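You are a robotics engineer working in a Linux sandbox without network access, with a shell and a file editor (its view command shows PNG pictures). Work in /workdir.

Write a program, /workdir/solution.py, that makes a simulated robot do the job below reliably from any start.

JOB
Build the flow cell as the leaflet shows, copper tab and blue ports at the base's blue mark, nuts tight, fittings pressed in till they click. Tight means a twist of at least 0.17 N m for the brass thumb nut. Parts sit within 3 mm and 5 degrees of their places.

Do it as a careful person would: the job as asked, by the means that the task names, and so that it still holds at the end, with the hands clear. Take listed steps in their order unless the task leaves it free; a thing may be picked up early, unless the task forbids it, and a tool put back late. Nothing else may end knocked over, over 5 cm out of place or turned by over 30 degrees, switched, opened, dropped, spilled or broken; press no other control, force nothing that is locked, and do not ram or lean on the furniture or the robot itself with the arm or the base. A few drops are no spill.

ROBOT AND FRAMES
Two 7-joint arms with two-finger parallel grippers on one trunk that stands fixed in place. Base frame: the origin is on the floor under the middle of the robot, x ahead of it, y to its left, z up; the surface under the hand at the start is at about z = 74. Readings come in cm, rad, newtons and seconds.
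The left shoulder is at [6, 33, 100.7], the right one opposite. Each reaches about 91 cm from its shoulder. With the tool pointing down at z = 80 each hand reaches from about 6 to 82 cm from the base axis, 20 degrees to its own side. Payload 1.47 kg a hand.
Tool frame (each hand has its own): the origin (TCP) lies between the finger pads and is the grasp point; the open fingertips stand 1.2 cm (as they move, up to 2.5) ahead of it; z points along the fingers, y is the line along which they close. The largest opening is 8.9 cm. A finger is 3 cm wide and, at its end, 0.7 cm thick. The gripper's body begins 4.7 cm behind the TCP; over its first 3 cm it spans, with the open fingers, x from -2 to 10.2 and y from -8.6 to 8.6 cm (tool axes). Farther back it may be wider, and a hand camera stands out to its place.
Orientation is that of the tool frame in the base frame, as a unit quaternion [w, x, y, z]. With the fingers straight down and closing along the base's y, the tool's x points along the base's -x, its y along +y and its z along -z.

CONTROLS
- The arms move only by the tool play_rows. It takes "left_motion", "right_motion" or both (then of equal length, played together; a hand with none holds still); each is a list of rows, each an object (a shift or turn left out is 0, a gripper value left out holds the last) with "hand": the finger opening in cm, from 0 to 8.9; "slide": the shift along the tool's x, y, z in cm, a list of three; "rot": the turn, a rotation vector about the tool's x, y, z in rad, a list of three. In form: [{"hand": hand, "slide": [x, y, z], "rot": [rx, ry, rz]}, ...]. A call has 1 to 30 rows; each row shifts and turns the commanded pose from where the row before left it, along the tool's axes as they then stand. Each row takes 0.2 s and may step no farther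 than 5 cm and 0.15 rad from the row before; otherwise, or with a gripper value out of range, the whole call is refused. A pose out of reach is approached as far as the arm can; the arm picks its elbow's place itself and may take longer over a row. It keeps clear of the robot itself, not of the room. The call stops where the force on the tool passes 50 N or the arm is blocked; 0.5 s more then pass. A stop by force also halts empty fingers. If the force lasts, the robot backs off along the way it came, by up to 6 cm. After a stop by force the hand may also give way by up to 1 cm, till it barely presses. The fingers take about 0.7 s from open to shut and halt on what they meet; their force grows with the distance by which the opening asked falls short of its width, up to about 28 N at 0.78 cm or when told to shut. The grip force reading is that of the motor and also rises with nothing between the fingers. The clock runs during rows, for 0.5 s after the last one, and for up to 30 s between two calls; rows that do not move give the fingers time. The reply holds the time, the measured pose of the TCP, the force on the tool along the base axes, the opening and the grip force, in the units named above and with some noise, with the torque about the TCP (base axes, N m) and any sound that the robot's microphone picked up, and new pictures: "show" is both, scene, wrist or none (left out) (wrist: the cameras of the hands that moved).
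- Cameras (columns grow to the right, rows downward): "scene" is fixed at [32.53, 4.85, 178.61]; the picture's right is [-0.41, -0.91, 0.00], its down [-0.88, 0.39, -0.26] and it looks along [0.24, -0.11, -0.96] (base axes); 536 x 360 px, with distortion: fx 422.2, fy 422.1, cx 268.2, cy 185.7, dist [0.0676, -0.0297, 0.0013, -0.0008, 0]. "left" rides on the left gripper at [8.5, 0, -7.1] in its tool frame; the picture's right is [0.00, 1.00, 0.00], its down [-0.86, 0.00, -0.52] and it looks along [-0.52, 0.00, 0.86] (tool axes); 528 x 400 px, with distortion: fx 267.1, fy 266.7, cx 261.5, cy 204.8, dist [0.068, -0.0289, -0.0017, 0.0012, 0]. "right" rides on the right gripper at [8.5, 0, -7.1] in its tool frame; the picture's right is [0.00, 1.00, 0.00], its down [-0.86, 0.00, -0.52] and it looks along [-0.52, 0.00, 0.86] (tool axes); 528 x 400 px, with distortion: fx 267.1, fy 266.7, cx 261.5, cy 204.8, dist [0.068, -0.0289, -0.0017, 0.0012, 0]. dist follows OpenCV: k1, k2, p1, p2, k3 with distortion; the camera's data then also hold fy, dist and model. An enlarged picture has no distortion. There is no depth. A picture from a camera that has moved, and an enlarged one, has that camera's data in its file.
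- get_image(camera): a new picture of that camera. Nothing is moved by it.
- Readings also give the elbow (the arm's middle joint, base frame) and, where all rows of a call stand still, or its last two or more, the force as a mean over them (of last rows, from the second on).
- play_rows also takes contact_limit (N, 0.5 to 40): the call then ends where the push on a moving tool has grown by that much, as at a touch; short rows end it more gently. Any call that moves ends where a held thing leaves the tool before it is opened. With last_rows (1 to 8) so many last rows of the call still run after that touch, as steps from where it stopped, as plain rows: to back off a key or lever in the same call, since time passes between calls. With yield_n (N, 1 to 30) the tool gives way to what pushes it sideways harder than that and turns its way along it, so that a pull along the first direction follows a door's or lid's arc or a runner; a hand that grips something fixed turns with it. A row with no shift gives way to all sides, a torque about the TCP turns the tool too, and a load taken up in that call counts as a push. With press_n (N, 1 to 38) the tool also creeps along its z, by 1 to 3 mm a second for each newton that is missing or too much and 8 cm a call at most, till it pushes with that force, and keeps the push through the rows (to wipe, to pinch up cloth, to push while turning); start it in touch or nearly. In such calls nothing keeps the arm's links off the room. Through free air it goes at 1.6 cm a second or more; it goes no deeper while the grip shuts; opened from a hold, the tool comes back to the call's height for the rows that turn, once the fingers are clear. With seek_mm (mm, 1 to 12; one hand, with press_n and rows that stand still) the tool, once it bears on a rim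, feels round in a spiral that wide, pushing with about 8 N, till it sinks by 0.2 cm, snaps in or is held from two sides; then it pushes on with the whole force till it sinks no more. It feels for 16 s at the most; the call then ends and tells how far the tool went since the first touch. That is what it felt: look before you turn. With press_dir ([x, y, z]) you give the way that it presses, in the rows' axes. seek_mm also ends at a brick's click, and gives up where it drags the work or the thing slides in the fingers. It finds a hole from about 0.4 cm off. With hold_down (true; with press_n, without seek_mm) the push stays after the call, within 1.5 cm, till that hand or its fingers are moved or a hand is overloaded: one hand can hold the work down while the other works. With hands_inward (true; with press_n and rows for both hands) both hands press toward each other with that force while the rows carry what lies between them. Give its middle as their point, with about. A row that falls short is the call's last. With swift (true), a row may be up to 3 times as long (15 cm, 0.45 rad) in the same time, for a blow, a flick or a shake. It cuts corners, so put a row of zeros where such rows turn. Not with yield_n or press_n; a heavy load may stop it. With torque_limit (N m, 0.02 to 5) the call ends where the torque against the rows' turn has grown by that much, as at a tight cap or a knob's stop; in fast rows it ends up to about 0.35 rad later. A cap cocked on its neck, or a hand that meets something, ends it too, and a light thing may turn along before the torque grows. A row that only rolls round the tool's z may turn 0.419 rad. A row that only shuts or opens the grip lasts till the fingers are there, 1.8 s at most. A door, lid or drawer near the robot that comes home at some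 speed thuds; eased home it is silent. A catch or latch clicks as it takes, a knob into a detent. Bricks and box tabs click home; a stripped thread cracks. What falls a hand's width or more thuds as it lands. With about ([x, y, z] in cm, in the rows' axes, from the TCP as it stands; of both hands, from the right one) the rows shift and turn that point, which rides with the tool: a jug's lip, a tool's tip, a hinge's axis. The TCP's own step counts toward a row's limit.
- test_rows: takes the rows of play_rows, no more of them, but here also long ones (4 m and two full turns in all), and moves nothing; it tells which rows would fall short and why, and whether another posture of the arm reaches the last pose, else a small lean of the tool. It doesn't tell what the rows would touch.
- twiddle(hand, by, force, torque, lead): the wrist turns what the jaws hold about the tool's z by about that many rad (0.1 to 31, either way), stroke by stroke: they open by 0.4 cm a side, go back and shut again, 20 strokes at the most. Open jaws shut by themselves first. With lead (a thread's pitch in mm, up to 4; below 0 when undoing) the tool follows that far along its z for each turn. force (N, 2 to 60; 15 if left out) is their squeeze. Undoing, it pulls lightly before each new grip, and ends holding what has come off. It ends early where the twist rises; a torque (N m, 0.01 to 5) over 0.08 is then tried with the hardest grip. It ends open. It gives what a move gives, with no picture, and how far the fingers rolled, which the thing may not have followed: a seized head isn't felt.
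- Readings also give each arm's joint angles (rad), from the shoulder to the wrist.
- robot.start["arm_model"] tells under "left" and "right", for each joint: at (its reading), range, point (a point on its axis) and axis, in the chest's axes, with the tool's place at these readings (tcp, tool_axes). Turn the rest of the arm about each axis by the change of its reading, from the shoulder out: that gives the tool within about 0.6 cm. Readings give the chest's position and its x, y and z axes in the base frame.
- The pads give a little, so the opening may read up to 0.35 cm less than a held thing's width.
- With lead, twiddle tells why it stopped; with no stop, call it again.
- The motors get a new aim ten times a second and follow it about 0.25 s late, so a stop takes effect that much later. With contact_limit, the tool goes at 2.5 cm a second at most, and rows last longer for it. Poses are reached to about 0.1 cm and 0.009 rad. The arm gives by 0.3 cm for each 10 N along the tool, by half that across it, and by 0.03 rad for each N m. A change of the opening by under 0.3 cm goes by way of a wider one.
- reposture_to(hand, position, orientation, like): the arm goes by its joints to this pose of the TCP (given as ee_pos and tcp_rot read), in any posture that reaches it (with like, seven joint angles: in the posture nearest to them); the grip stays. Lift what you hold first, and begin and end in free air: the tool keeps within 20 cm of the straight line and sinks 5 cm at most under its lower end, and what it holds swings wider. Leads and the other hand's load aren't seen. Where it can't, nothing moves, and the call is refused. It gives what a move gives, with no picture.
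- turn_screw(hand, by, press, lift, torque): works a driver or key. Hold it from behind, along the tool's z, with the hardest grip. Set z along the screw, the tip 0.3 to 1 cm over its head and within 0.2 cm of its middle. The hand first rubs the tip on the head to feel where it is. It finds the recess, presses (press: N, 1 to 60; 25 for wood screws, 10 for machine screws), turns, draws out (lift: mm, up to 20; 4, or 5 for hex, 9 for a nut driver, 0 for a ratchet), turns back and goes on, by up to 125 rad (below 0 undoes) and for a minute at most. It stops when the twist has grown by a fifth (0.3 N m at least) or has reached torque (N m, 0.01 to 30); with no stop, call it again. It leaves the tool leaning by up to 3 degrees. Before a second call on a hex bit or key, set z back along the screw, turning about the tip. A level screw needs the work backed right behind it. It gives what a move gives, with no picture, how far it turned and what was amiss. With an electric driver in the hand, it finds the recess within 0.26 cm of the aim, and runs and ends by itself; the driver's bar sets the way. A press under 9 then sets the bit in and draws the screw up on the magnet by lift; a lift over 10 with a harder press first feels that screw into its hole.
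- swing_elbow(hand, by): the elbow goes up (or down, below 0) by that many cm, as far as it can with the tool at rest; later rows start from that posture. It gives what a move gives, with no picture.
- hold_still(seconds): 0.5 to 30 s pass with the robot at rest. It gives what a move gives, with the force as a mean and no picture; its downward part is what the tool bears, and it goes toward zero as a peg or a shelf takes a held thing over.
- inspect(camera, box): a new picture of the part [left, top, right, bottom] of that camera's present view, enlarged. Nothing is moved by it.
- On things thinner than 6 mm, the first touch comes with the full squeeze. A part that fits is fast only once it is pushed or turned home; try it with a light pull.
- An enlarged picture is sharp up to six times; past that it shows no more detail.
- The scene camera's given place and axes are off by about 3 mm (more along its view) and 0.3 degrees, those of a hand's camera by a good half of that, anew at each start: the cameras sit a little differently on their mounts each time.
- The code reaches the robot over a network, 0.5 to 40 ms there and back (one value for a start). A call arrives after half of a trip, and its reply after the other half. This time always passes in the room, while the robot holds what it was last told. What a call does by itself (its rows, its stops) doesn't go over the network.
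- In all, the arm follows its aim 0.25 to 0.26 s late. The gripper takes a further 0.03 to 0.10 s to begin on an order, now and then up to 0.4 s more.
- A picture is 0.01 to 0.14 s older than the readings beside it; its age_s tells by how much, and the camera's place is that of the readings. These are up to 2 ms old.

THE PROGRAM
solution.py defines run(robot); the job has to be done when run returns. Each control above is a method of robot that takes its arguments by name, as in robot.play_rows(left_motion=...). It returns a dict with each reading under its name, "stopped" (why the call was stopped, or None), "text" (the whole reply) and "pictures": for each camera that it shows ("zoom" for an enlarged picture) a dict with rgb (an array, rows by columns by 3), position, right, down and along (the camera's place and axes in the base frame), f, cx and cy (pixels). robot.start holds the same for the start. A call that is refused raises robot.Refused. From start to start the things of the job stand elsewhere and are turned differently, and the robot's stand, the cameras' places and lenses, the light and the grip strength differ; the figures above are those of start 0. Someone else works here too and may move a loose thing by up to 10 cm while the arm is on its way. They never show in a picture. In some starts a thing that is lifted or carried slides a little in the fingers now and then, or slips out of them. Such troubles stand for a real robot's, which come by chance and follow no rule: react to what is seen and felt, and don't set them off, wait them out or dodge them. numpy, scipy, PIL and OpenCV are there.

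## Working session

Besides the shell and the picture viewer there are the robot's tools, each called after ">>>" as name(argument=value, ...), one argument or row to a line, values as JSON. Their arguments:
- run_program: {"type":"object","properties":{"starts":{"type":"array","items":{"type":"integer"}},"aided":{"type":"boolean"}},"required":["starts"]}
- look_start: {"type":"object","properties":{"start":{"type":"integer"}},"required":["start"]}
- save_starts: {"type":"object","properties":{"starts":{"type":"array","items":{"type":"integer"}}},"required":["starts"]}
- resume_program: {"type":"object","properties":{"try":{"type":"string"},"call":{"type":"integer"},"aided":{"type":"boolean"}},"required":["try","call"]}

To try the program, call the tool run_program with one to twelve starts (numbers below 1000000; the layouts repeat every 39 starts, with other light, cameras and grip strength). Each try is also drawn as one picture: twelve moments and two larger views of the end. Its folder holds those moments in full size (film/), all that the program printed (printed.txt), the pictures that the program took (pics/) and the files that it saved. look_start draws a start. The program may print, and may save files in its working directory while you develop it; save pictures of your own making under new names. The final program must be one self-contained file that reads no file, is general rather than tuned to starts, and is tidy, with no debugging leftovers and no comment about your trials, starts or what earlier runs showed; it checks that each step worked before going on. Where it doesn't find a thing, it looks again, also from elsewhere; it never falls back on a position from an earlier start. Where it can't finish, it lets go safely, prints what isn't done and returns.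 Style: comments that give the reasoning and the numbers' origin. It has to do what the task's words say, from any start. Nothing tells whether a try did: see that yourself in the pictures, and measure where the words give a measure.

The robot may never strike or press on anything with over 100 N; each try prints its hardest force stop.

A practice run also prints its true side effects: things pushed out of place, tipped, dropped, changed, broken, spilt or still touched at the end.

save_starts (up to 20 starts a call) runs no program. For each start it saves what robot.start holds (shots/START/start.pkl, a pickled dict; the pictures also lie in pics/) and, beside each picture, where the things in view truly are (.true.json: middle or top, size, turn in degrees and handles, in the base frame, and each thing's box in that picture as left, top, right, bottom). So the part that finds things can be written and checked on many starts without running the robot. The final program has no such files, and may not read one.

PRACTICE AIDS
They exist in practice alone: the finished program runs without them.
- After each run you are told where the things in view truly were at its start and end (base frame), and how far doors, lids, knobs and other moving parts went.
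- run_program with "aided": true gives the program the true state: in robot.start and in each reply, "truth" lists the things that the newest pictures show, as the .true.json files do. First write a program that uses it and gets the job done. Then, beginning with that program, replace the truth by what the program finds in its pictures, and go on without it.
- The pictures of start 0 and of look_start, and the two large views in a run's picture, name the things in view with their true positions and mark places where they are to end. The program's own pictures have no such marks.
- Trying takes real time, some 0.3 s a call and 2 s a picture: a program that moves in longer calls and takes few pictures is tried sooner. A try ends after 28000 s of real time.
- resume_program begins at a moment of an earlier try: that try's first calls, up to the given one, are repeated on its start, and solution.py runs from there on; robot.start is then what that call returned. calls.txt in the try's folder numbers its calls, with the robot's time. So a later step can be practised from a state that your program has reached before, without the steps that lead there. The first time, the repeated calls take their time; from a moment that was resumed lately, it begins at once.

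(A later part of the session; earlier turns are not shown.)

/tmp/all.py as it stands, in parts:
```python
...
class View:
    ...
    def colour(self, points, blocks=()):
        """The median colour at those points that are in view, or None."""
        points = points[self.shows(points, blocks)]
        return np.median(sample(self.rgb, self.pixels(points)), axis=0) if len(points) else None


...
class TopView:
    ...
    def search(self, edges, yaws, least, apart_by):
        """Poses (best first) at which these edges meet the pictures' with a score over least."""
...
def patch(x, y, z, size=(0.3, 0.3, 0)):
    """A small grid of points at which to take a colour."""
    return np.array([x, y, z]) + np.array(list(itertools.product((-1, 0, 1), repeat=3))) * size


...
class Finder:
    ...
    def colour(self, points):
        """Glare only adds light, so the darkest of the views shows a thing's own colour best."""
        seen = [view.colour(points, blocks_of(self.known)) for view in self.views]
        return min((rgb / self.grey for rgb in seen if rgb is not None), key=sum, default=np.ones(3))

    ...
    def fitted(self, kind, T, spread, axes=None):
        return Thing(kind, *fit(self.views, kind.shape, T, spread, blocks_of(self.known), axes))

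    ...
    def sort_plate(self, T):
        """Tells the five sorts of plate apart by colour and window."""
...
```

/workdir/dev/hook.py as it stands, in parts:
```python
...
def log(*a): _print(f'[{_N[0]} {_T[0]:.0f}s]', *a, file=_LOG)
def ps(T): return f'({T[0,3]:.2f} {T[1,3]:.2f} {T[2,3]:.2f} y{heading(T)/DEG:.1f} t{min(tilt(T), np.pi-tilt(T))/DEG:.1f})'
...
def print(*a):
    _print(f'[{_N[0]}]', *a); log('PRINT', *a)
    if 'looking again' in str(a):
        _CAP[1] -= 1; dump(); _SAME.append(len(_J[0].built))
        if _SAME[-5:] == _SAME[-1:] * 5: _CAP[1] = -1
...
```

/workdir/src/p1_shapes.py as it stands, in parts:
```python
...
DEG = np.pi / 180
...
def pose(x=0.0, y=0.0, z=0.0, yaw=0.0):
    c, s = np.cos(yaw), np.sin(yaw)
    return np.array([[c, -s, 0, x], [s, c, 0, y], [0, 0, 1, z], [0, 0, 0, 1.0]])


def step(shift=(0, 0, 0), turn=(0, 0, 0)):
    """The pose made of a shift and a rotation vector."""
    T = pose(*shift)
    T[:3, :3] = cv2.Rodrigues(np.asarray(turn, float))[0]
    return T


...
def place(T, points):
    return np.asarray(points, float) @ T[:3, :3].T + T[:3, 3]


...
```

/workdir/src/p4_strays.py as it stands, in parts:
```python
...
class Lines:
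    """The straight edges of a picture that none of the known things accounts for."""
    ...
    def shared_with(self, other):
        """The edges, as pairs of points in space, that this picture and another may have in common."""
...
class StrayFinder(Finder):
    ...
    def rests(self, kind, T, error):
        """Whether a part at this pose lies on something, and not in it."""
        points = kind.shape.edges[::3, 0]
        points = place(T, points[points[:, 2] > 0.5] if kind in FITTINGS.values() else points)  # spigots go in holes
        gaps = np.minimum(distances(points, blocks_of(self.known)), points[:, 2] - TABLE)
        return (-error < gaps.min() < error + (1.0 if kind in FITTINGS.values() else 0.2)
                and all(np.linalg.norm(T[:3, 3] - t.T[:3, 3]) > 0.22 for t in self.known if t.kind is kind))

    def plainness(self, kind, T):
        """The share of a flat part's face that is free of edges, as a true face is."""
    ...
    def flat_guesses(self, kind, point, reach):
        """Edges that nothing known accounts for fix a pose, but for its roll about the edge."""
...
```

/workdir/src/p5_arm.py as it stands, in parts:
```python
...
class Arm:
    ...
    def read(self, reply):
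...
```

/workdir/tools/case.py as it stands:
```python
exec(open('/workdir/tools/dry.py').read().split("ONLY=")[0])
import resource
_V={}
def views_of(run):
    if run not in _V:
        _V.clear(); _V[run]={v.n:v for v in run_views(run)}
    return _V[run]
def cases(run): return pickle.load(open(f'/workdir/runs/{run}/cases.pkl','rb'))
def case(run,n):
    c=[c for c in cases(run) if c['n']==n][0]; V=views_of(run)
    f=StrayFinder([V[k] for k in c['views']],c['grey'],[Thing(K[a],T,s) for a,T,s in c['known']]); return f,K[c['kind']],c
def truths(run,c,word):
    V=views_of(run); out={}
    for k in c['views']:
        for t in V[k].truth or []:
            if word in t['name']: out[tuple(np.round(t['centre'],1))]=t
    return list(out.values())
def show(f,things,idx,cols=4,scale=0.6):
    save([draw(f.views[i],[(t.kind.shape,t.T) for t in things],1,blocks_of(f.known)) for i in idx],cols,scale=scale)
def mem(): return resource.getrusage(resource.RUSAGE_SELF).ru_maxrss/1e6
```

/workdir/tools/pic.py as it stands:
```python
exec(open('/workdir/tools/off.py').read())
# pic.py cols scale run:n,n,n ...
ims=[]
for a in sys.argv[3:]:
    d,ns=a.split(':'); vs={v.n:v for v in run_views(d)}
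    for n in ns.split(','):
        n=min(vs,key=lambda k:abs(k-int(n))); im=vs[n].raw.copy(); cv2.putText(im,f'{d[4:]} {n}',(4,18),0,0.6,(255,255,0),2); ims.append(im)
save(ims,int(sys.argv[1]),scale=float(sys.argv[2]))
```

View /tmp/o.png

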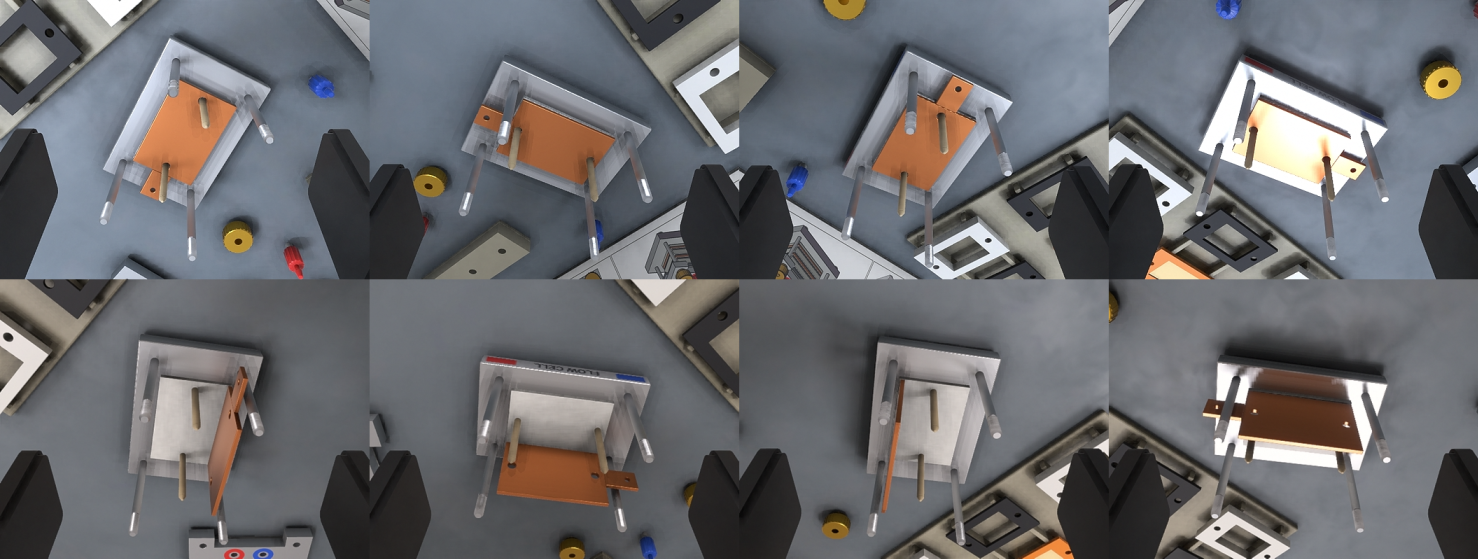

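```bash
cd /workdir; p(){ grep -E "^\[($2) " runs/025_start$1/log.txt | cut -c1-170; echo; }; p 0 "70[89]|71[0-9]"; p 3 "83[0-7]"; p 8 "114[5-9]|115[0-2]"; p 8 "54[5-9]"; p 10 "89[89]|90[0-4]"; python3 tools/pic.py 3 0.8 025_start0:719 025_start3:837 025_start8:1152,549,455 025_start10:904
```

```text
[708 1875s]   measure blue fitting (62.22 -9.52 84.21 y17.9 t0.4) d [-0.   -0.   -0.   -0.01 -0.09  0.  ] score 0.36
[708 1875s]   measure blue fitting (62.64 -9.40 84.02 y18.0 t10.9) d [  0.43  -0.02  -0.19   0.03 -10.68   0.  ] score 0.36
[708 1875s]   measure end plate (63.48 -7.95 79.63 y2.9 t0.0) d [-0.04  0.02  0.    0.    0.    0.01] score 0.68
[708 1875s]   measure base (63.48 -7.98 74.00 y2.9 t0.0) d [ 0.   -0.03  0.    0.    0.   -0.  ] score 0.77
[708 1875s]   measure end plate (63.48 -7.96 79.63 y2.9 t0.0) d [-0.    0.03  0.    0.    0.    0.01] score 0.67
[709 1876s]     play r 1  [62.15, -9.64, 88.68] w 1.26 F [0.0, 0.1, -0.2] q3 0.0 q7 0.1
[710 1878s]     play r 6 {'contact_limit': 5} [62.15, -9.5, 85.83] w 1.26 F [-0.7, -0.1, 0.2] q3 0.0 q7 0.1
[711 1880s]     play r 11 {'contact_limit': 10} [62.15, -9.51, 84.86] w 1.26 F [1.0, 0.5, -0.4] q3 0.0 q7 0.1
[712 1882s]     play r 4 {'contact_limit': 10} [62.11, -9.52, 84.26] w 1.26 F [0.7, 0.0, 0.3] q3 0.0 q7 0.1
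[712 1882s]   LOWER short -0.34 off [-0.   -0.04]
[713 1883s]     play r 6 {'press_n': 6} [62.18, -9.51, 83.51] w 1.26 F [0.6, -1.5, 6.4] q3 0.0 q7 0.1
[714 1885s]     play r 6 {'press_n': 10} [62.18, -9.51, 83.5] w 1.26 F [-2.5, -2.8, 10.1] q3 0.0 q7 0.1
[715 1887s]     play r 6 {'press_n': 16} [62.19, -9.51, 83.5] w 1.26 F [-5.2, -2.4, 15.8] q3 0.0 q7 0.1
[716 1888s]     play r 4  [62.17, -9.51, 83.51] w 1.26 F [2.8, 0.5, 1.1] q3 0.0 q7 0.1
[717 1889s]     play r 3  [62.11, -9.52, 86.86] w 1.26 F [0.0, -0.2, 0.0] q3 0.0 q7 0.1
[718 1891s]     play r 2  [62.17, -9.51, 88.79] w 1.26 F [0.3, -0.1, -0.6] q3 0.0 q7 0.1
[719 1891s]   measure blue fitting (62.17 -9.49 84.30 y17.9 t0.3) d [-0.    0.   -0.02 -0.01 -0.01 -0.  ] score 0.33
[719 1891s]   measure blue fitting (62.34 -9.43 84.40 y17.9 t1.2) d [ 0.19  0.01  0.08 -0.01 -1.01  0.  ] score 0.35
[719 1891s] PRINT the blue fitting does not sit in the fingers as it should; looking again

[830 2234s]     play r 12 {'contact_limit': 10} [50.69, -15.1, 85.34] w 1.29 F [-0.3, -0.2, 2.4] q3 0.0 q7 -0.0 stopped in row 7 (right hand): the force on the tool chang
[830 2234s]   SETTLE short 0.81 off [0.27 0.04]
[831 2236s]     play r 6 {'press_n': 6} [50.78, -15.02, 85.32] w 1.29 F [-0.1, -0.3, 5.2] q3 0.0 q7 -0.0
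[832 2252s]     play r 6 {'press_n': 10, 'seek_mm': 2} [50.8, -14.96, 85.0] w 1.29 F [-0.1, -1.5, 8.8] q3 0.0 q7 -0.0 the right tool went since the first touch: [0.01, 0.
[833 2254s]     play r 6 {'press_n': 16} [50.97, -14.89, 84.92] w 1.29 F [0.1, -1.9, 15.1] q3 0.0 q7 -0.0
[834 2256s]     play r 4  [50.6, -14.97, 84.95] w 1.29 F [0.3, 0.2, 0.3] q3 0.0 q7 -0.0
[835 2256s]     play r 2  [50.61, -14.94, 86.99] w 1.29 F [0.4, 0.5, 0.4] q3 0.0 q7 -0.0
[836 2259s]     play r 2  [50.45, -15.16, 88.63] w 1.29 F [-0.4, -0.3, -0.8] q3 0.0 q7 -0.0
[837 2259s]   measure blue fitting (50.52 -15.13 84.36 y24.6 t0.5) d [-0.01  0.01  0.12 -0.02 -0.66  0.  ] score 0.44
[837 2259s]   measure blue fitting (50.04 -15.34 84.35 y24.6 t6.8) d [-0.54  0.01  0.11 -0.02  6.62 -0.  ] score 0.64
[837 2259s]   measure end plate (51.70 -13.43 79.63 y9.4 t0.0) d [0.01 0.   0.   0.   0.   0.02] score 0.68
[837 2259s]   measure base (51.71 -13.43 74.00 y9.4 t0.0) d [ 0.   -0.    0.    0.    0.    0.01] score 0.76
[837 2259s]   measure end plate (51.70 -13.43 79.63 y9.4 t0.0) d [-0.  0.  0.  0.  0.  0.] score 0.68
[837 2259s] PRINT the blue fitting has slid in the fingers; looking again

[1145 2858s]     play r 2 {'contact_limit': 10} [66.46, -7.07, 84.17] w 1.24 F [-2.1, 0.0, 20.7] q3 0.0 q7 -0.5
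[1145 2858s]   SETTLE short -0.32 off [0.56 0.19]
[1146 2860s]     play r 6 {'press_n': 6} [66.02, -7.29, 83.54] w 1.24 F [1.9, 2.2, -1.0] q3 0.0 q7 -0.5
[1147 2862s]     play r 6 {'press_n': 10} [66.05, -7.3, 83.51] w 1.24 F [-3.8, -0.2, 9.5] q3 0.0 q7 -0.5
[1148 2864s]     play r 6 {'press_n': 16} [66.05, -7.29, 83.5] w 1.24 F [-6.8, -1.6, 16.5] q3 0.0 q7 -0.5
[1149 2865s]     play r 4  [66.05, -7.3, 83.52] w 1.24 F [0.5, 1.3, 2.8] q3 0.0 q7 -0.5
[1150 2866s]     play r 3  [66.04, -7.36, 86.8] w 1.24 F [0.6, -0.7, 0.3] q3 0.0 q7 -0.5
[1151 2868s]     play r 2  [65.93, -7.45, 88.64] w 1.24 F [-0.2, 0.1, 0.6] q3 0.0 q7 -0.5
[1152 2868s]   measure blue fitting (65.89 -7.41 84.17 y35.2 t0.3) d [ 0.02 -0.04 -0.11 -0.1   0.59  0.  ] score 0.35
[1152 2868s]   measure blue fitting (66.09 -7.12 84.44 y35.2 t0.8) d [ 0.34  0.08  0.16  0.13 -0.48 -0.  ] score 0.38
[1152 2868s] PRINT the blue fitting does not sit in the fingers as it should; looking again

[545 1170s]     play r 2 {'contact_limit': 10} [60.92, -9.67, 83.85] w 2.4 F [4.1, 2.3, 8.6] q3 0.0 q7 0.0
[545 1170s]   SETTLE short -0.51 off [ 0.53 -0.01]
[546 1172s]     play r 4  [60.78, -9.76, 84.02] w 2.4 F [6.3, 2.8, -2.3] q3 0.0 q7 0.0
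[547 1172s]     play r 2  [60.52, -9.81, 86.9] w 2.4 F [0.7, -0.1, 0.1] q3 0.0 q7 0.0
[548 1174s]     play r 1  [60.49, -9.95, 87.0] w 2.4 F [0.2, 0.2, -0.1] q3 0.0 q7 0.0
[549 1174s]   measure thumb nut (60.51 -9.84 84.25 y20.9 t0.3) d [-0.    0.02  0.01 -0.01 -0.01  0.  ] score 0.34
[549 1174s]   measure thumb nut (60.10 -10.00 84.80 y20.6 t31.2) d [-0.43  0.02  0.56 -0.29 31.03 -0.  ] score 0.53
[549 1174s]   measure end plate (65.71 -9.47 79.63 y-142.6 t0.0) d [ 0.16 -0.18  0.    0.    0.    1.53] score 0.72
[549 1174s]   measure base (65.71 -9.47 74.00 y-142.5 t0.0) d [0.   0.01 0.   0.   0.   0.19] score 0.82
[549 1174s] PRINT the thumb nut has slid in the fingers; looking again

[898 2408s]     play r 5  [59.35, -18.79, 78.41] w 1.27 F [-0.2, 0.6, 0.2] q3 0.1 q7 1.1
[899 2410s]     play r 8  [59.3, -18.79, 89.97] w 1.27 F [0.4, -0.2, 0.4] q3 0.0 q7 1.3
[900 2412s]     repo r 0  [62.93, -20.71, 92.18] w 1.27 F [0.2, -0.4, 0.4] q3 0.0 q7 1.2
[900 2412s]    REFUSED reposture_to it found no way there; nothing moved [ 58.7 -18.4  92.9] [ 0.34  0.15  0.02  2.58  0.25 -0.58  0.09] [0.05 0.26 0.05 1.96 0.66 0.74 1.
[901 2414s]     repo r 0  [62.8, -22.31, 89.28] w 1.27 F [-0.9, 0.7, -0.3] q3 0.0 q7 0.6
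[902 2416s]     repo r 0  [58.66, -18.55, 92.93] w 1.27 F [-0.3, -0.8, -0.5] q3 0.0 q7 0.1
[903 2417s]     repo r 0  [53.61, -16.61, 89.95] w 1.27 F [-0.1, -0.1, -0.6] q3 0.0 q7 -0.1
[904 2417s]   measure red fitting (55.90 -15.90 86.97 y14.9 t0.7) d [ 0.    0.09 -0.01  0.01 -0.84 -0.  ] score 0.45
[904 2417s]   measure red fitting (55.99 -15.94 86.78 y14.9 t4.5) d [ 0.08  0.02 -0.19  0.22  4.3   0.  ] score 0.67
[904 2417s] PRINT the red fitting cannot be put down as it is held; looking again
```

View /tmp/o.png

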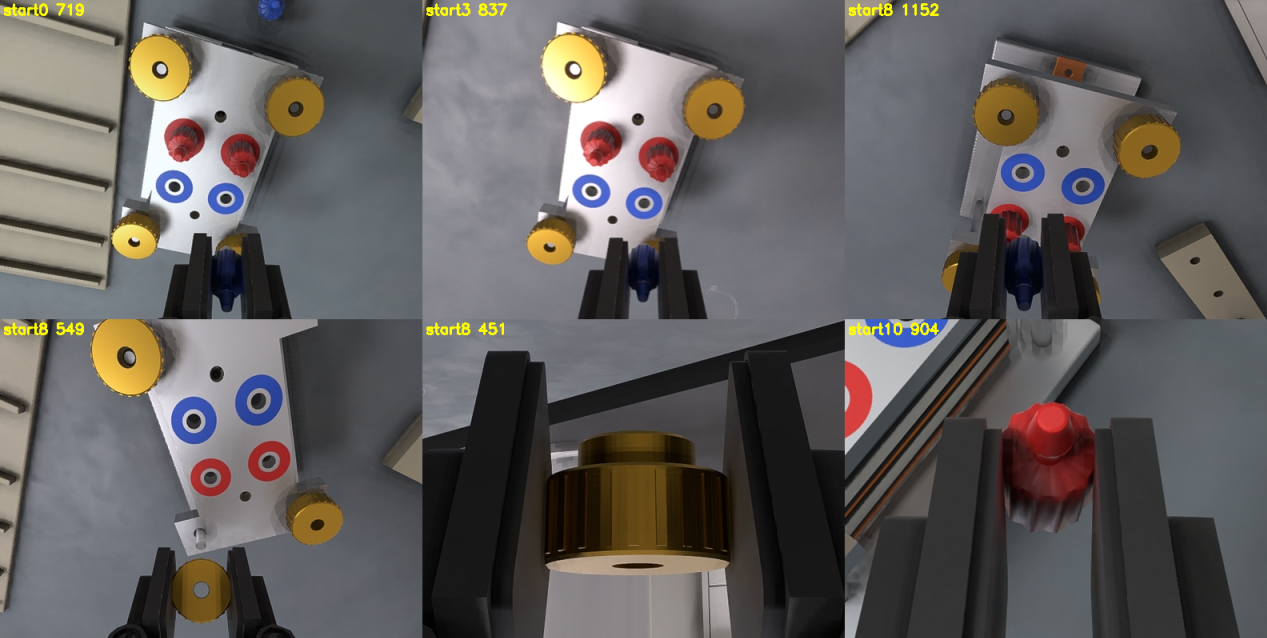

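```bash
cd /workdir; p(){ grep -E "^\[($2) " runs/025_start$1/log.txt | cut -c1-150; echo; }; p 0 "70[0-7]"; p 3 "8(1[7-9]|2[0-9])"; p 8 "11(3[0-9]|4[0-4])"; p 8 "53[6-9]|54[0-4]"; for r in 025_start0 025_start3 025_start8 025_start10 024_start18 024_start1 024_start5; do echo $r $(grep -E "measure (red|blue) fitting \(\S+ \S+ 8[3-5]" runs/$r/log.txt | awk '{print substr($4,1,1) $NF}' | tr '\n' ' '); done
```

```text
[700 1864s]     play r 11 {'contact_limit': 10} [62.12, -9.52, 84.84] w 1.26 F [-0.4, 0.0, -0.1] q3 0.0 q7 0.1
[701 1865s]     play r 3 {'contact_limit': 10} [62.13, -9.52, 84.26] w 1.26 F [0.2, -0.4, -0.5] q3 0.0 q7 0.1
[701 1865s]   LOWER short -0.34 off [-0.01 -0.04]
[702 1866s]     play r 6 {'press_n': 6} [62.18, -9.48, 83.54] w 1.26 F [-0.8, -1.9, 6.6] q3 0.0 q7 0.1
[703 1868s]     play r 6 {'press_n': 10} [62.18, -9.48, 83.54] w 1.26 F [-3.0, -2.5, 8.2] q3 0.0 q7 0.1
[704 1870s]     play r 6 {'press_n': 16} [62.19, -9.48, 83.53] w 1.26 F [-5.7, -4.4, 15.8] q3 0.0 q7 0.1
[705 1871s]     play r 4  [62.17, -9.47, 83.55] w 1.26 F [1.8, -1.7, 2.1] q3 0.0 q7 0.1
[706 1872s]     play r 3  [62.05, -9.5, 86.87] w 1.26 F [0.3, 0.3, 0.4] q3 0.0 q7 0.1
[707 1875s]     play r 2  [62.21, -9.54, 88.68] w 1.26 F [-0.1, -0.1, -0.8] q3 0.0 q7 0.1

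[817 2214s]     play r 1  [64.78, -26.28, 89.97] w 2.55 F [0.9, -1.3, -0.3] q3 0.0 q7 0.1
[818 2214s]   measure blue fitting (64.67 -26.32 74.00 y0.0 t0.0) d [-0.05 -0.04  0.    0.    0.   -0.  ] score 0.76
[819 2216s]     play r 6  [64.65, -26.34, 81.82] w 2.55 F [0.7, -0.2, 0.0] q3 0.0 q7 0.1
[820 2218s]     play r 11 {'contact_limit': 5} [64.59, -26.35, 78.26] w 2.55 F [-0.9, 0.1, -0.7] q3 0.0 q7 0.1
[821 2219s]     play r 1  [64.6, -26.38, 78.36] w 1.29 F [-0.3, 0.0, 0.9] q3 0.0 q7 0.1
[822 2221s]     play r 4  [64.56, -26.38, 79.52] w 1.29 F [0.8, -0.9, -0.5] q3 0.0 q7 0.1
[823 2223s]     play r 7  [64.54, -26.4, 90.0] w 1.29 F [0.2, 0.1, -0.1] q3 0.0 q7 0.1
[824 2226s]     repo r 0  [50.39, -15.11, 90.0] w 1.29 F [-0.3, 0.0, 0.7] q3 0.0 q7 -0.0
[825 2227s]     play r 1  [50.45, -15.26, 88.52] w 1.29 F [0.4, 0.5, -0.1] q3 0.0 q7 -0.0
[826 2227s]   measure blue fitting (50.50 -15.24 84.12 y24.2 t0.5) d [ 0.    0.01 -0.04 -0.02  0.3   0.  ] score 0.63
[826 2227s]   measure blue fitting (50.43 -15.27 84.05 y24.2 t0.6) d [-0.08  0.02 -0.12 -0.02  0.4  -0.  ] score 0.65
[826 2227s]   measure end plate (51.70 -13.43 79.63 y9.4 t0.0) d [0.02 0.04 0.   0.   0.   0.03] score 0.68
[826 2227s]   measure base (51.70 -13.44 74.00 y9.4 t0.0) d [-0.01 -0.01  0.    0.    0.    0.02] score 0.71
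[826 2227s]   measure end plate (51.70 -13.43 79.63 y9.4 t0.0) d [ 0.01  0.01  0.    0.    0.   -0.01] score 0.71
[827 2228s]     play r 1  [50.46, -15.25, 88.57] w 1.29 F [-0.9, -0.1, -0.9] q3 0.0 q7 -0.0
[828 2229s]     play r 6 {'contact_limit': 5} [50.46, -15.12, 85.71] w 1.29 F [-0.3, -0.6, 0.1] q3 0.0 q7 -0.0
[829 2232s]     play r 10 {'contact_limit': 10} [50.53, -15.13, 85.35] w 1.29 F [-0.7, 0.6, 1.6] q3 0.0 q7 -0.0 stopped in row 10 (right hand): the fo
[829 2232s]   LOWER short 0.82 off [ 0.11 -0.  ]

[1130 2833s]   measure blue fitting (59.55 -23.92 74.00 y-0.0 t0.0) d [-0.03 -0.02  0.    0.    0.   -0.  ] score 0.75
[1131 2835s]     play r 6  [59.52, -23.99, 81.85] w 2.55 F [0.3, 0.3, 0.6] q3 0.0 q7 -0.1
[1132 2838s]     play r 11 {'contact_limit': 5} [59.51, -23.9, 78.33] w 2.55 F [-0.5, -0.9, 0.6] q3 0.0 q7 -0.1
[1133 2840s]     play r 1  [59.59, -23.96, 78.36] w 1.28 F [-0.4, 0.7, 0.5] q3 0.0 q7 -0.1
[1134 2841s]     play r 5  [59.61, -23.88, 79.55] w 1.28 F [0.4, -0.6, -0.8] q3 0.0 q7 -0.1
[1135 2843s]     play r 7  [59.52, -23.91, 89.93] w 1.28 F [0.6, -1.0, 0.3] q3 0.0 q7 -0.1
[1136 2846s]     repo r 0  [65.94, -7.32, 89.95] w 1.28 F [0.9, 0.5, -0.4] q3 0.0 q7 -0.5
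[1137 2847s]     play r 1  [65.9, -7.34, 88.63] w 1.28 F [-0.1, -1.0, 0.0] q3 0.0 q7 -0.5
[1138 2847s]   measure blue fitting (65.82 -7.30 84.27 y35.5 t0.2) d [-0.02  0.08 -0.   -0.13  0.13 -0.  ] score 0.67
[1138 2847s]   measure blue fitting (65.76 -7.37 84.16 y35.5 t0.3) d [-0.12  0.06 -0.11 -0.06 -0.1   0.  ] score 0.69
[1138 2847s]   measure end plate (65.55 -9.39 79.63 y-144.7 t0.0) d [-0.02 -0.02  0.    0.    0.   -0.19] score 0.71
[1138 2847s]   measure base (65.56 -9.41 74.00 y-144.6 t0.0) d [0.01 0.02 0.   0.   0.   0.11] score 0.68
[1138 2847s]   measure end plate (65.55 -9.39 79.63 y-144.7 t0.0) d [-0.01 -0.02  0.    0.    0.   -0.09] score 0.70
[1139 2848s]     play r 1  [65.87, -7.37, 88.53] w 1.28 F [0.0, -0.3, -0.4] q3 0.0 q7 -0.5
[1140 2850s]     play r 6 {'contact_limit': 5} [65.99, -7.44, 85.77] w 1.28 F [-0.7, 0.2, 0.1] q3 0.0 q7 -0.5
[1141 2852s]     play r 11 {'contact_limit': 10} [66.12, -7.35, 85.31] w 1.28 F [-1.4, 0.0, 7.0] q3 0.0 q7 -0.5
[1142 2854s]     play r 6 {'contact_limit': 10} [66.4, -7.11, 84.86] w 1.24 F [-0.6, 0.7, 15.2] q3 0.0 q7 -0.5
[1142 2854s]   LOWER short 0.37 off [0.49 0.16]
[1143 2856s]     play r 8 {'contact_limit': 10} [66.46, -7.08, 84.46] w 1.24 F [-1.8, 0.1, 19.7] q3 0.0 q7 -0.5
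[1144 2857s]     play r 4 {'contact_limit': 10} [66.44, -7.07, 84.31] w 1.24 F [-0.4, 1.1, 19.3] q3 0.0 q7 -0.5

[536 1158s]     play r 8  [59.68, -30.82, 89.99] w 2.43 F [0.8, 0.0, -0.4] q3 -0.0 q7 0.0
[537 1160s]     repo r 0  [60.42, -9.77, 89.97] w 2.43 F [0.3, -0.4, 0.4] q3 0.0 q7 0.0
[538 1161s]     play r 2  [60.34, -9.74, 86.91] w 2.43 F [0.1, -0.5, -1.0] q3 0.0 q7 0.0
[539 1161s]   measure thumb nut (60.38 -9.65 84.15 y21.0 t0.4) d [-0.    0.08 -0.01 -0.04 -0.42 -0.  ] score 0.72
[539 1161s]   measure thumb nut (60.51 -9.60 84.24 y21.0 t2.1) d [ 0.14  0.08  0.08 -0.03 -2.08 -0.  ] score 0.73
[539 1161s]   measure end plate (65.92 -9.49 79.63 y-144.2 t0.0) d [ 0.01  0.01  0.    0.    0.   -0.01] score 0.74
[539 1161s]   measure base (65.95 -9.52 74.00 y-144.2 t0.0) d [-0.01  0.04  0.    0.    0.    0.  ] score 0.83
[540 1162s]     play r 1  [60.36, -9.9, 86.95] w 2.43 F [1.2, 0.5, -0.3] q3 0.0 q7 0.0
[541 1163s]     play r 4 {'contact_limit': 5} [60.47, -9.86, 85.37] w 2.43 F [-0.2, 0.4, -0.8] q3 0.0 q7 0.0
[542 1166s]     play r 11 {'contact_limit': 10} [60.62, -9.81, 85.0] w 2.43 F [-2.0, -0.6, 8.4] q3 0.0 q7 0.0
[543 1167s]     play r 5 {'contact_limit': 10} [60.9, -9.68, 84.61] w 2.4 F [0.1, 0.8, 14.1] q3 0.0 q7 0.0
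[543 1167s]   LOWER short 0.25 off [ 0.49 -0.01]
[544 1169s]     play r 7 {'contact_limit': 10} [60.93, -9.67, 83.85] w 2.4 F [1.4, 0.0, 12.3] q3 0.0 q7 0.0

025_start0 r0.58 r0.58 r0.60 r0.63 r0.70 r0.73 b0.68 b0.69 b0.38 b0.37 b0.36 b0.36 b0.33 b0.35 b0.34 b0.63 b0.65 b0.72 b0.73 b0.59 b0.65
025_start3 r0.62 r0.65 r0.63 r0.68 b0.63 b0.65 b0.44 b0.64 b0.68 b0.66 b0.60 b0.65 b0.57 b0.57
025_start8 r0.67 r0.68 r0.59 r0.61 r0.62 r0.63 b0.67 b0.69 b0.35 b0.38 b0.36 b0.38 b0.66 b0.66 b0.68 b0.69
025_start10 r0.55 r0.65 r0.62 r0.65 b0.65 b0.69 b0.65 b0.69
024_start18 r0.63 r0.68 r0.58 r0.70 b0.60 b0.62 b0.44 b0.63 b0.62 b0.62 b0.62 b0.65 b0.62 b0.67
024_start1 r0.64 r0.65 r0.64 r0.70 r0.70 b0.63 b0.64 b0.68 b0.69
024_start5 r0.62 r0.63 r0.63 r0.71 r0.63 r0.64 b0.55 b0.63 b0.66 b0.69 b0.69 b0.70
```

```bash
cd /workdir; p(){ grep -E "^\[($2) " runs/025_start$1/log.txt | cut -c1-150; echo; }; p 0 "68[3-9]|69[0-7]"; python3 - <<'E'
import re,glob,numpy as np
for kind in ('thumb nut','fitting'):
  print(kind)
  for f in sorted(glob.glob('/workdir/runs/02[3-5]_*/log.txt')):
    L=open(f).read().split('\n'); cur=None; out=[]
    for i,l in enumerate(L):
        if 'CHOOSE' in l: cur=l; first=True
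        if 'LOWER' in l and cur and kind in cur and first:
            first=False
            m=re.search(r'short (\S+) off \[\s*(\S+)\s+(\S+)\s*\]',l); 
            Fs=[re.search(r'F \[.*, (\S+)\]',x)[1]+('s' if 'snap' in x or 'click' in x else '')+('!' if 'stopped' in x else '') for x in L[i-2:i] if "contact_limit': 10" in x]
            out.append('%s/%.2f,%.2f/%s'%(m[1],float(m[2]),float(m[3]),','.join(Fs)))
    if out: print(' ',f.split('/')[3][1:].replace('start',''),' '.join(out))
E
```

```text
[683 1839s]     play r 1  [62.22, -9.57, 88.66] w 1.26 F [0.6, 0.4, -0.8] q3 0.0 q7 0.1
[684 1839s]   measure blue fitting (62.17 -9.56 84.24 y17.9 t0.3) d [-0.    0.03  0.   -0.03  0.13 -0.  ] score 0.68
[684 1839s]   measure blue fitting (62.07 -9.60 84.12 y17.9 t0.2) d [-0.12  0.03 -0.12 -0.03 -0.03  0.  ] score 0.69
[684 1839s]   measure end plate (63.50 -7.94 79.63 y3.0 t0.0) d [0.04 0.07 0.   0.   0.   0.06] score 0.64
[684 1839s]   measure base (63.51 -7.96 74.00 y3.0 t0.0) d [ 0.01 -0.03  0.    0.    0.   -0.04] score 0.79
[684 1839s]   measure end plate (63.50 -7.94 79.63 y3.0 t0.0) d [-0.02  0.02  0.    0.    0.    0.05] score 0.64
[685 1840s]     play r 1  [62.11, -9.53, 88.58] w 1.26 F [-0.5, 0.1, 0.5] q3 0.0 q7 0.1
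[686 1841s]     play r 6 {'contact_limit': 5} [62.19, -9.51, 85.81] w 1.26 F [-0.6, -0.7, -0.2] q3 0.0 q7 0.1
[687 1844s]     play r 11 {'contact_limit': 10} [62.34, -9.47, 85.35] w 1.26 F [-1.6, -0.5, 10.0] q3 0.0 q7 0.1
[688 1846s]     play r 6 {'contact_limit': 10} [62.53, -9.42, 84.71] w 1.26 F [0.0, 0.3, 14.3] q3 0.0 q7 0.1
[688 1846s]   LOWER short 0.16 off [0.39 0.02]
[689 1848s]     play r 6 {'contact_limit': 10} [62.6, -9.37, 84.23] w 1.26 F [-0.1, -0.4, 14.6] q3 0.0 q7 0.1
[690 1848s]     play r 1 {'contact_limit': 10} [62.63, -9.37, 84.22] w 1.26 F [0.2, 0.2, 15.5] q3 0.0 q7 0.1
[690 1848s]   SETTLE short -0.33 off [0.5 0. ]
[691 1850s]     play r 6 {'press_n': 6} [62.44, -9.47, 84.25] w 1.26 F [1.9, 0.7, 6.0] q3 0.0 q7 0.1
[692 1852s]     play r 6 {'press_n': 10} [62.18, -9.53, 83.5] w 1.26 F [-3.3, -1.4, 7.7] q3 0.0 q7 0.1
[693 1853s]     play r 6 {'press_n': 16} [62.19, -9.53, 83.49] w 1.26 F [-7.9, -2.2, 15.2] q3 0.0 q7 0.1
[694 1855s]     play r 4  [62.18, -9.52, 83.51] w 1.26 F [-0.3, 0.9, 1.3] q3 0.0 q7 0.1
[695 1856s]     play r 3  [62.13, -9.59, 87.01] w 1.26 F [-1.2, -0.4, -0.1] q3 0.0 q7 0.1
[696 1858s]     play r 2  [62.29, -9.53, 88.65] w 1.26 F [-0.3, -0.3, -0.3] q3 0.0 q7 0.1
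[697 1858s]   measure blue fitting (62.27 -9.49 84.18 y17.9 t0.2) d [ 0.    0.02 -0.05 -0.02  0.2  -0.  ] score 0.38
[697 1858s]   measure blue fitting (62.25 -9.49 84.14 y17.9 t0.2) d [-0.01  0.01 -0.09 -0.02  0.    0.  ] score 0.37
[697 1858s]   measure end plate (63.51 -7.95 79.63 y2.9 t0.0) d [-0.    0.01  0.    0.    0.   -0.01] score 0.68
[697 1858s]   measure base (63.51 -7.98 74.00 y2.9 t0.0) d [ 0.   -0.03  0.    0.    0.   -0.02] score 0.75
[697 1858s]   measure end plate (63.51 -7.95 79.63 y2.9 t0.0) d [-0.    0.03  0.    0.    0.    0.01] score 0.67

thumb nut
  24_0 0.18/0.40,0.03/6.0,13.6 -0.05/-0.05,0.01/-0.1,5.2 0.16/0.05,-0.04/2.3,9.9 0.31/0.35,0.03/6.7,14.6 0.05/-0.00,0.01/-0.3,6.0 0.01/-0.02,0.02/-1.1,4.4 0.04/-0.02,-0.04/-0.4,7.0
  24_1 0.05/-0.01,0.01/-0.1,7.4 -0.07/0.00,0.02/-2.2,1.3 -0.06/-0.03,-0.02/-0.9,5.2 0.02/0.02,0.02/-0.6,4.3
  24_11 -0.02/-0.02,0.05/-0.9,3.7 0.01/-0.06,-0.02/2.3,7.3 0.05/-0.05,-0.01/0.4,6.4 0.00/-0.08,0.01/0.6,6.1
  24_15 -0.01/-0.07,-0.02/0.2,7.3 -0.01/-0.03,-0.01/-2.2,5.5 0.00/-0.13,0.04/-1.4,5.8 1.23/0.07,0.06/ 1.34/0.02,-0.03/ 1.30/0.02,-0.03/ 1.27/-0.05,-0.03/
  24_16 0.04/-0.03,-0.02/2.5,8.0 0.04/-0.06,0.05/0.5,7.5 -0.43/-0.02,0.01/-0.3,0.4 -0.28/-0.00,0.01/-0.3,-0.2 -0.39/-0.03,0.02/0.1,-0.7 -0.29/-0.01,-0.04/-1.0,-1.1 0.11/0.01,0.02/0.6,10.2
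  24_18 0.57/0.10,0.02/0.4! 0.00/-0.03,-0.03/0.0,6.1 -0.07/-0.10,-0.00/7.1,0.2! 0.04/-0.03,-0.02/1.3,7.5
  24_19 0.00/-0.05,0.03/-0.1,5.8 0.05/-0.02,0.02/-0.3,6.5 0.01/-0.04,0.02/-1.4,3.8 1.35/0.07,-0.06/ 1.28/0.01,0.02/ 1.35/0.01,-0.01/ 1.38/-0.02,0.02/
  24_5 -0.00/-0.09,0.02/7.2,0.4! -0.07/-0.12,0.03/-2.0,2.4 0.18/0.40,-0.02/8.4,15.6 0.10/0.01,-0.01/0.1,8.3 0.01/-0.07,0.05/-1.4,5.1
  24_8 -0.03/-0.08,0.01/0.5! 0.04/-0.07,0.02/0.5,5.0 -0.09/-0.11,0.02/-0.8,4.2 -0.02/-0.10,-0.02/-1.8,2.5
  25_0 0.08/0.06,0.01/1.0,7.8 0.13/0.05,-0.01/-0.4,7.3 0.07/0.02,-0.02/-1.1,5.9 0.00/-0.01,0.11/-0.3,4.4 -0.04/0.00,0.00/-1.6,3.2
  25_10 0.02/-0.03,-0.00/-1.2,3.6 0.03/0.01,-0.02/0.7,7.5 -0.07/-0.08,-0.07/-2.5,1.8 0.00/-0.03,0.04/-0.7,5.0
  25_12 0.06/-0.03,-0.01/-0.3,0.1! 0.00/0.02,0.03/0.1,5.2 0.08/-0.03,0.03/-0.9,-0.3!
  25_3 0.06/-0.04,0.00/0.1,7.4 -0.05/0.01,-0.02/-1.8,4.1 -0.00/-0.05,0.09/0.3,6.1 -0.02/-0.05,-0.05/0.2,5.9
  25_8 -0.03/-0.04,0.01/-1.4,4.2 -0.02/-0.11,0.02/-1.5,3.9 0.25/0.49,-0.01/8.4,14.1 0.69/0.08,-0.05/0.0! -0.02/-0.03,-0.01/0.1,5.9
fitting
  24_0 0.01/0.01,0.03/0.0,6.0s 0.04/-0.07,0.01/-0.3,6.0s 0.01/-0.02,0.07/-1.5,7.7s
  24_1 0.07/0.07,-0.01/-0.1,0.5s! -0.03/-0.06,0.01/-0.3,6.3s 0.03/0.01,0.03/0.4,7.0s -0.02/-0.07,0.03/0.5,6.2s
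  24_11 -0.04/-0.07,-0.07/0.3,5.2s 0.00/-0.08,0.01/0.3,5.2s -0.03/-0.03,-0.03/-0.7,6.0s -0.07/-0.09,-0.01/-0.3,4.9s
  24_18 0.05/-0.02,-0.00/-0.1,8.4s 0.10/0.04,0.02/-0.5,7.3s 0.84/0.22,-0.05/2.0! -0.00/-0.02,0.06/0.1,6.8s 0.95/0.08,-0.04/1.9!
  24_5 0.01/-0.07,0.03/0.1,6.4s -0.06/-0.10,0.01/0.5,7.2s 0.05/-0.01,0.02/-0.2,6.9s 0.03/-0.04,0.03/0.3,6.9s
  24_8 -0.07/-0.11,0.03/-0.1,5.5s 0.01/-0.04,0.02/-0.8,6.9s -0.08/-0.08,-0.04/0.3,4.2s 0.14/0.03,-0.01/-0.4,5.1s
  25_0 -0.03/0.03,0.05/-1.1,4.4s -0.02/-0.00,0.04/-0.5,4.4s 0.16/0.39,0.02/10.0,14.3 0.01/-0.03,0.04/-0.3,4.2s 0.06/0.04,0.03/-0.3,6.7s
  25_10 0.07/0.02,0.00/1.2,6.6s 0.01/-0.00,0.02/0.0,7.6s -0.00/-0.02,-0.02/-0.2,8.2s 0.03/0.02,-0.01/0.7,-0.4s!
  25_3 0.00/-0.01,0.06/0.0,4.7s 0.03/-0.02,-0.00/0.0,6.6s 0.82/0.11,-0.00/1.6! 0.04/-0.02,0.04/0.6,7.3s 0.05/-0.04,0.03/0.0,7.4s
  25_8 -0.02/-0.06,-0.01/-0.6,5.5s -0.06/-0.12,0.03/0.5,5.5s 0.37/0.49,0.16/7.0,15.2 -0.06/-0.09,-0.01/0.1,4.8s
```

```bash
cd /workdir; grep -E "^\[(3[0-9]|40) " runs/025_start6/log.txt | cut -c1-150; cat > /tmp/a.py <<'E'
exec(open('/workdir/tools/case.py').read())
run='025_start7'; f,kind,c=case(run,72)
T=pose(55.6,-12.3,78.5,-144*DEG)@step(turn=(np.pi/2,0,0))@pose(1.2,0,-0.15)
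t=f.fitted(kind,T,[0.15,0.15,0.15,0.05,0.04,0.03]); t=f.fitted(kind,t.T,[0.06,0.06,0.06,0.02,0.02,0.01]); print(ps(t.T),t.score,f.plainness(kind,t.T),f.rests(kind,t.T,0.25), f.sort_plate(t.T).name)
corners = [patch(x, y, 0.3) for x in (-2.9, 2.9) for y in (-1.5, 1.5)]
print(f.colour(place(t.T,np.concatenate(corners))), f.colour(place(t.T,np.concatenate(corners)*[1,1,0])))
t0=time.time(); pictures=[Lines(v,f.known) for v in f.views]; print('lines',time.time()-t0,[len(p.ends) for p in pictures],mem())
t0=time.time(); edges = np.concatenate([a.shared_with(b) for a, b in itertools.combinations(pictures, 2)]); print('edges',time.time()-t0,len(edges),mem())
t0=time.time(); G=f.flat_guesses(kind,c['point'],70); print(time.time()-t0,mem()); print([ps(g) for g in G])
E
python3 /tmp/a.py
```

```text
[30 77s]     repo r 0  [67.95, -6.63, 90.05] w 8.85 F [0.5, -0.3, 0.3] q3 0.0 q7 -1.2
[31 79s]     play r 1  [67.96, -6.63, 90.04] w 7.58 F [0.1, 0.1, 0.7] q3 0.0 q7 -1.2
[32 79s]   measure base (67.95 -6.53 74.00 y-178.5 t0.0) d [ 0.02 -0.03  0.    0.    0.   -0.05] score 0.73
[33 80s]     play r 5  [67.94, -6.5, 82.69] w 7.58 F [0.0, 0.6, 0.4] q3 0.0 q7 -1.2
[34 83s]     play r 11 {'contact_limit': 5} [67.9, -6.5, 79.07] w 7.58 F [-0.1, 1.2, -0.1] q3 0.0 q7 -1.2
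[35 84s]     play r 1  [68.01, -6.53, 79.2] w 6.49 F [-0.5, -2.5, 2.5] q3 0.0 q7 -1.2
[36 89s]     play r 23  [65.57, -9.97, 79.08] w 6.43 F [0.2, 2.7, 0.3] q3 -0.0 q7 -0.8
[37 90s]     play r 1  [65.67, -10.38, 79.08] w 7.53 F [-0.2, -0.5, 0.1] q3 -0.0 q7 -0.8
[38 92s]     play r 6  [65.67, -10.38, 82.19] w 7.53 F [-0.6, -0.2, -0.7] q3 -0.0 q7 -0.8
[39 94s]     play r 5  [65.68, -10.39, 89.93] w 7.53 F [-0.5, 0.8, -1.1] q3 -0.0 q7 -0.8
[40 94s]   measure base (65.76 -9.83 74.00 y157.9 t0.0) d [-0.13 -0.2   0.    0.    0.    0.04] score 0.28
[40 94s] PRINT the base is not where it was; looking again
(54.64 -13.25 78.51 y-144.3 t90.0) 0.7655568441180677 0.9612590799031477 True gasket
[0.733 0.419 0.263] [0.685 0.421 0.305]
lines 4.065109729766846 [260, 320, 332, 319, 380, 302, 276, 313, 174, 216, 435, 682, 473, 372] 0.604228
edges 0.7838542461395264 4360 0.604356
44.26622700691223 1.600688
['(54.40 -12.91 78.35 y-144.2 t90.0)', '(54.75 -13.40 78.35 y35.8 t90.0)', '(54.84 -13.45 78.74 y35.6 t84.0)', '(54.53 -12.98 78.76 y-145.1 t84.0)', '(54.24 -12.63 78.64 y-144.5 t84.0)', '(54.59 -13.12 78.58 y35.5 t84.0)', '(54.64 -13.16 78.15 y-144.2 t84.0)', '(54.63 -13.02 78.96 y36.0 t90.0)', '(54.29 -12.71 78.85 y-138.0 t88.6)', '(54.95 -13.73 78.47 y35.5 t78.0)']
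```

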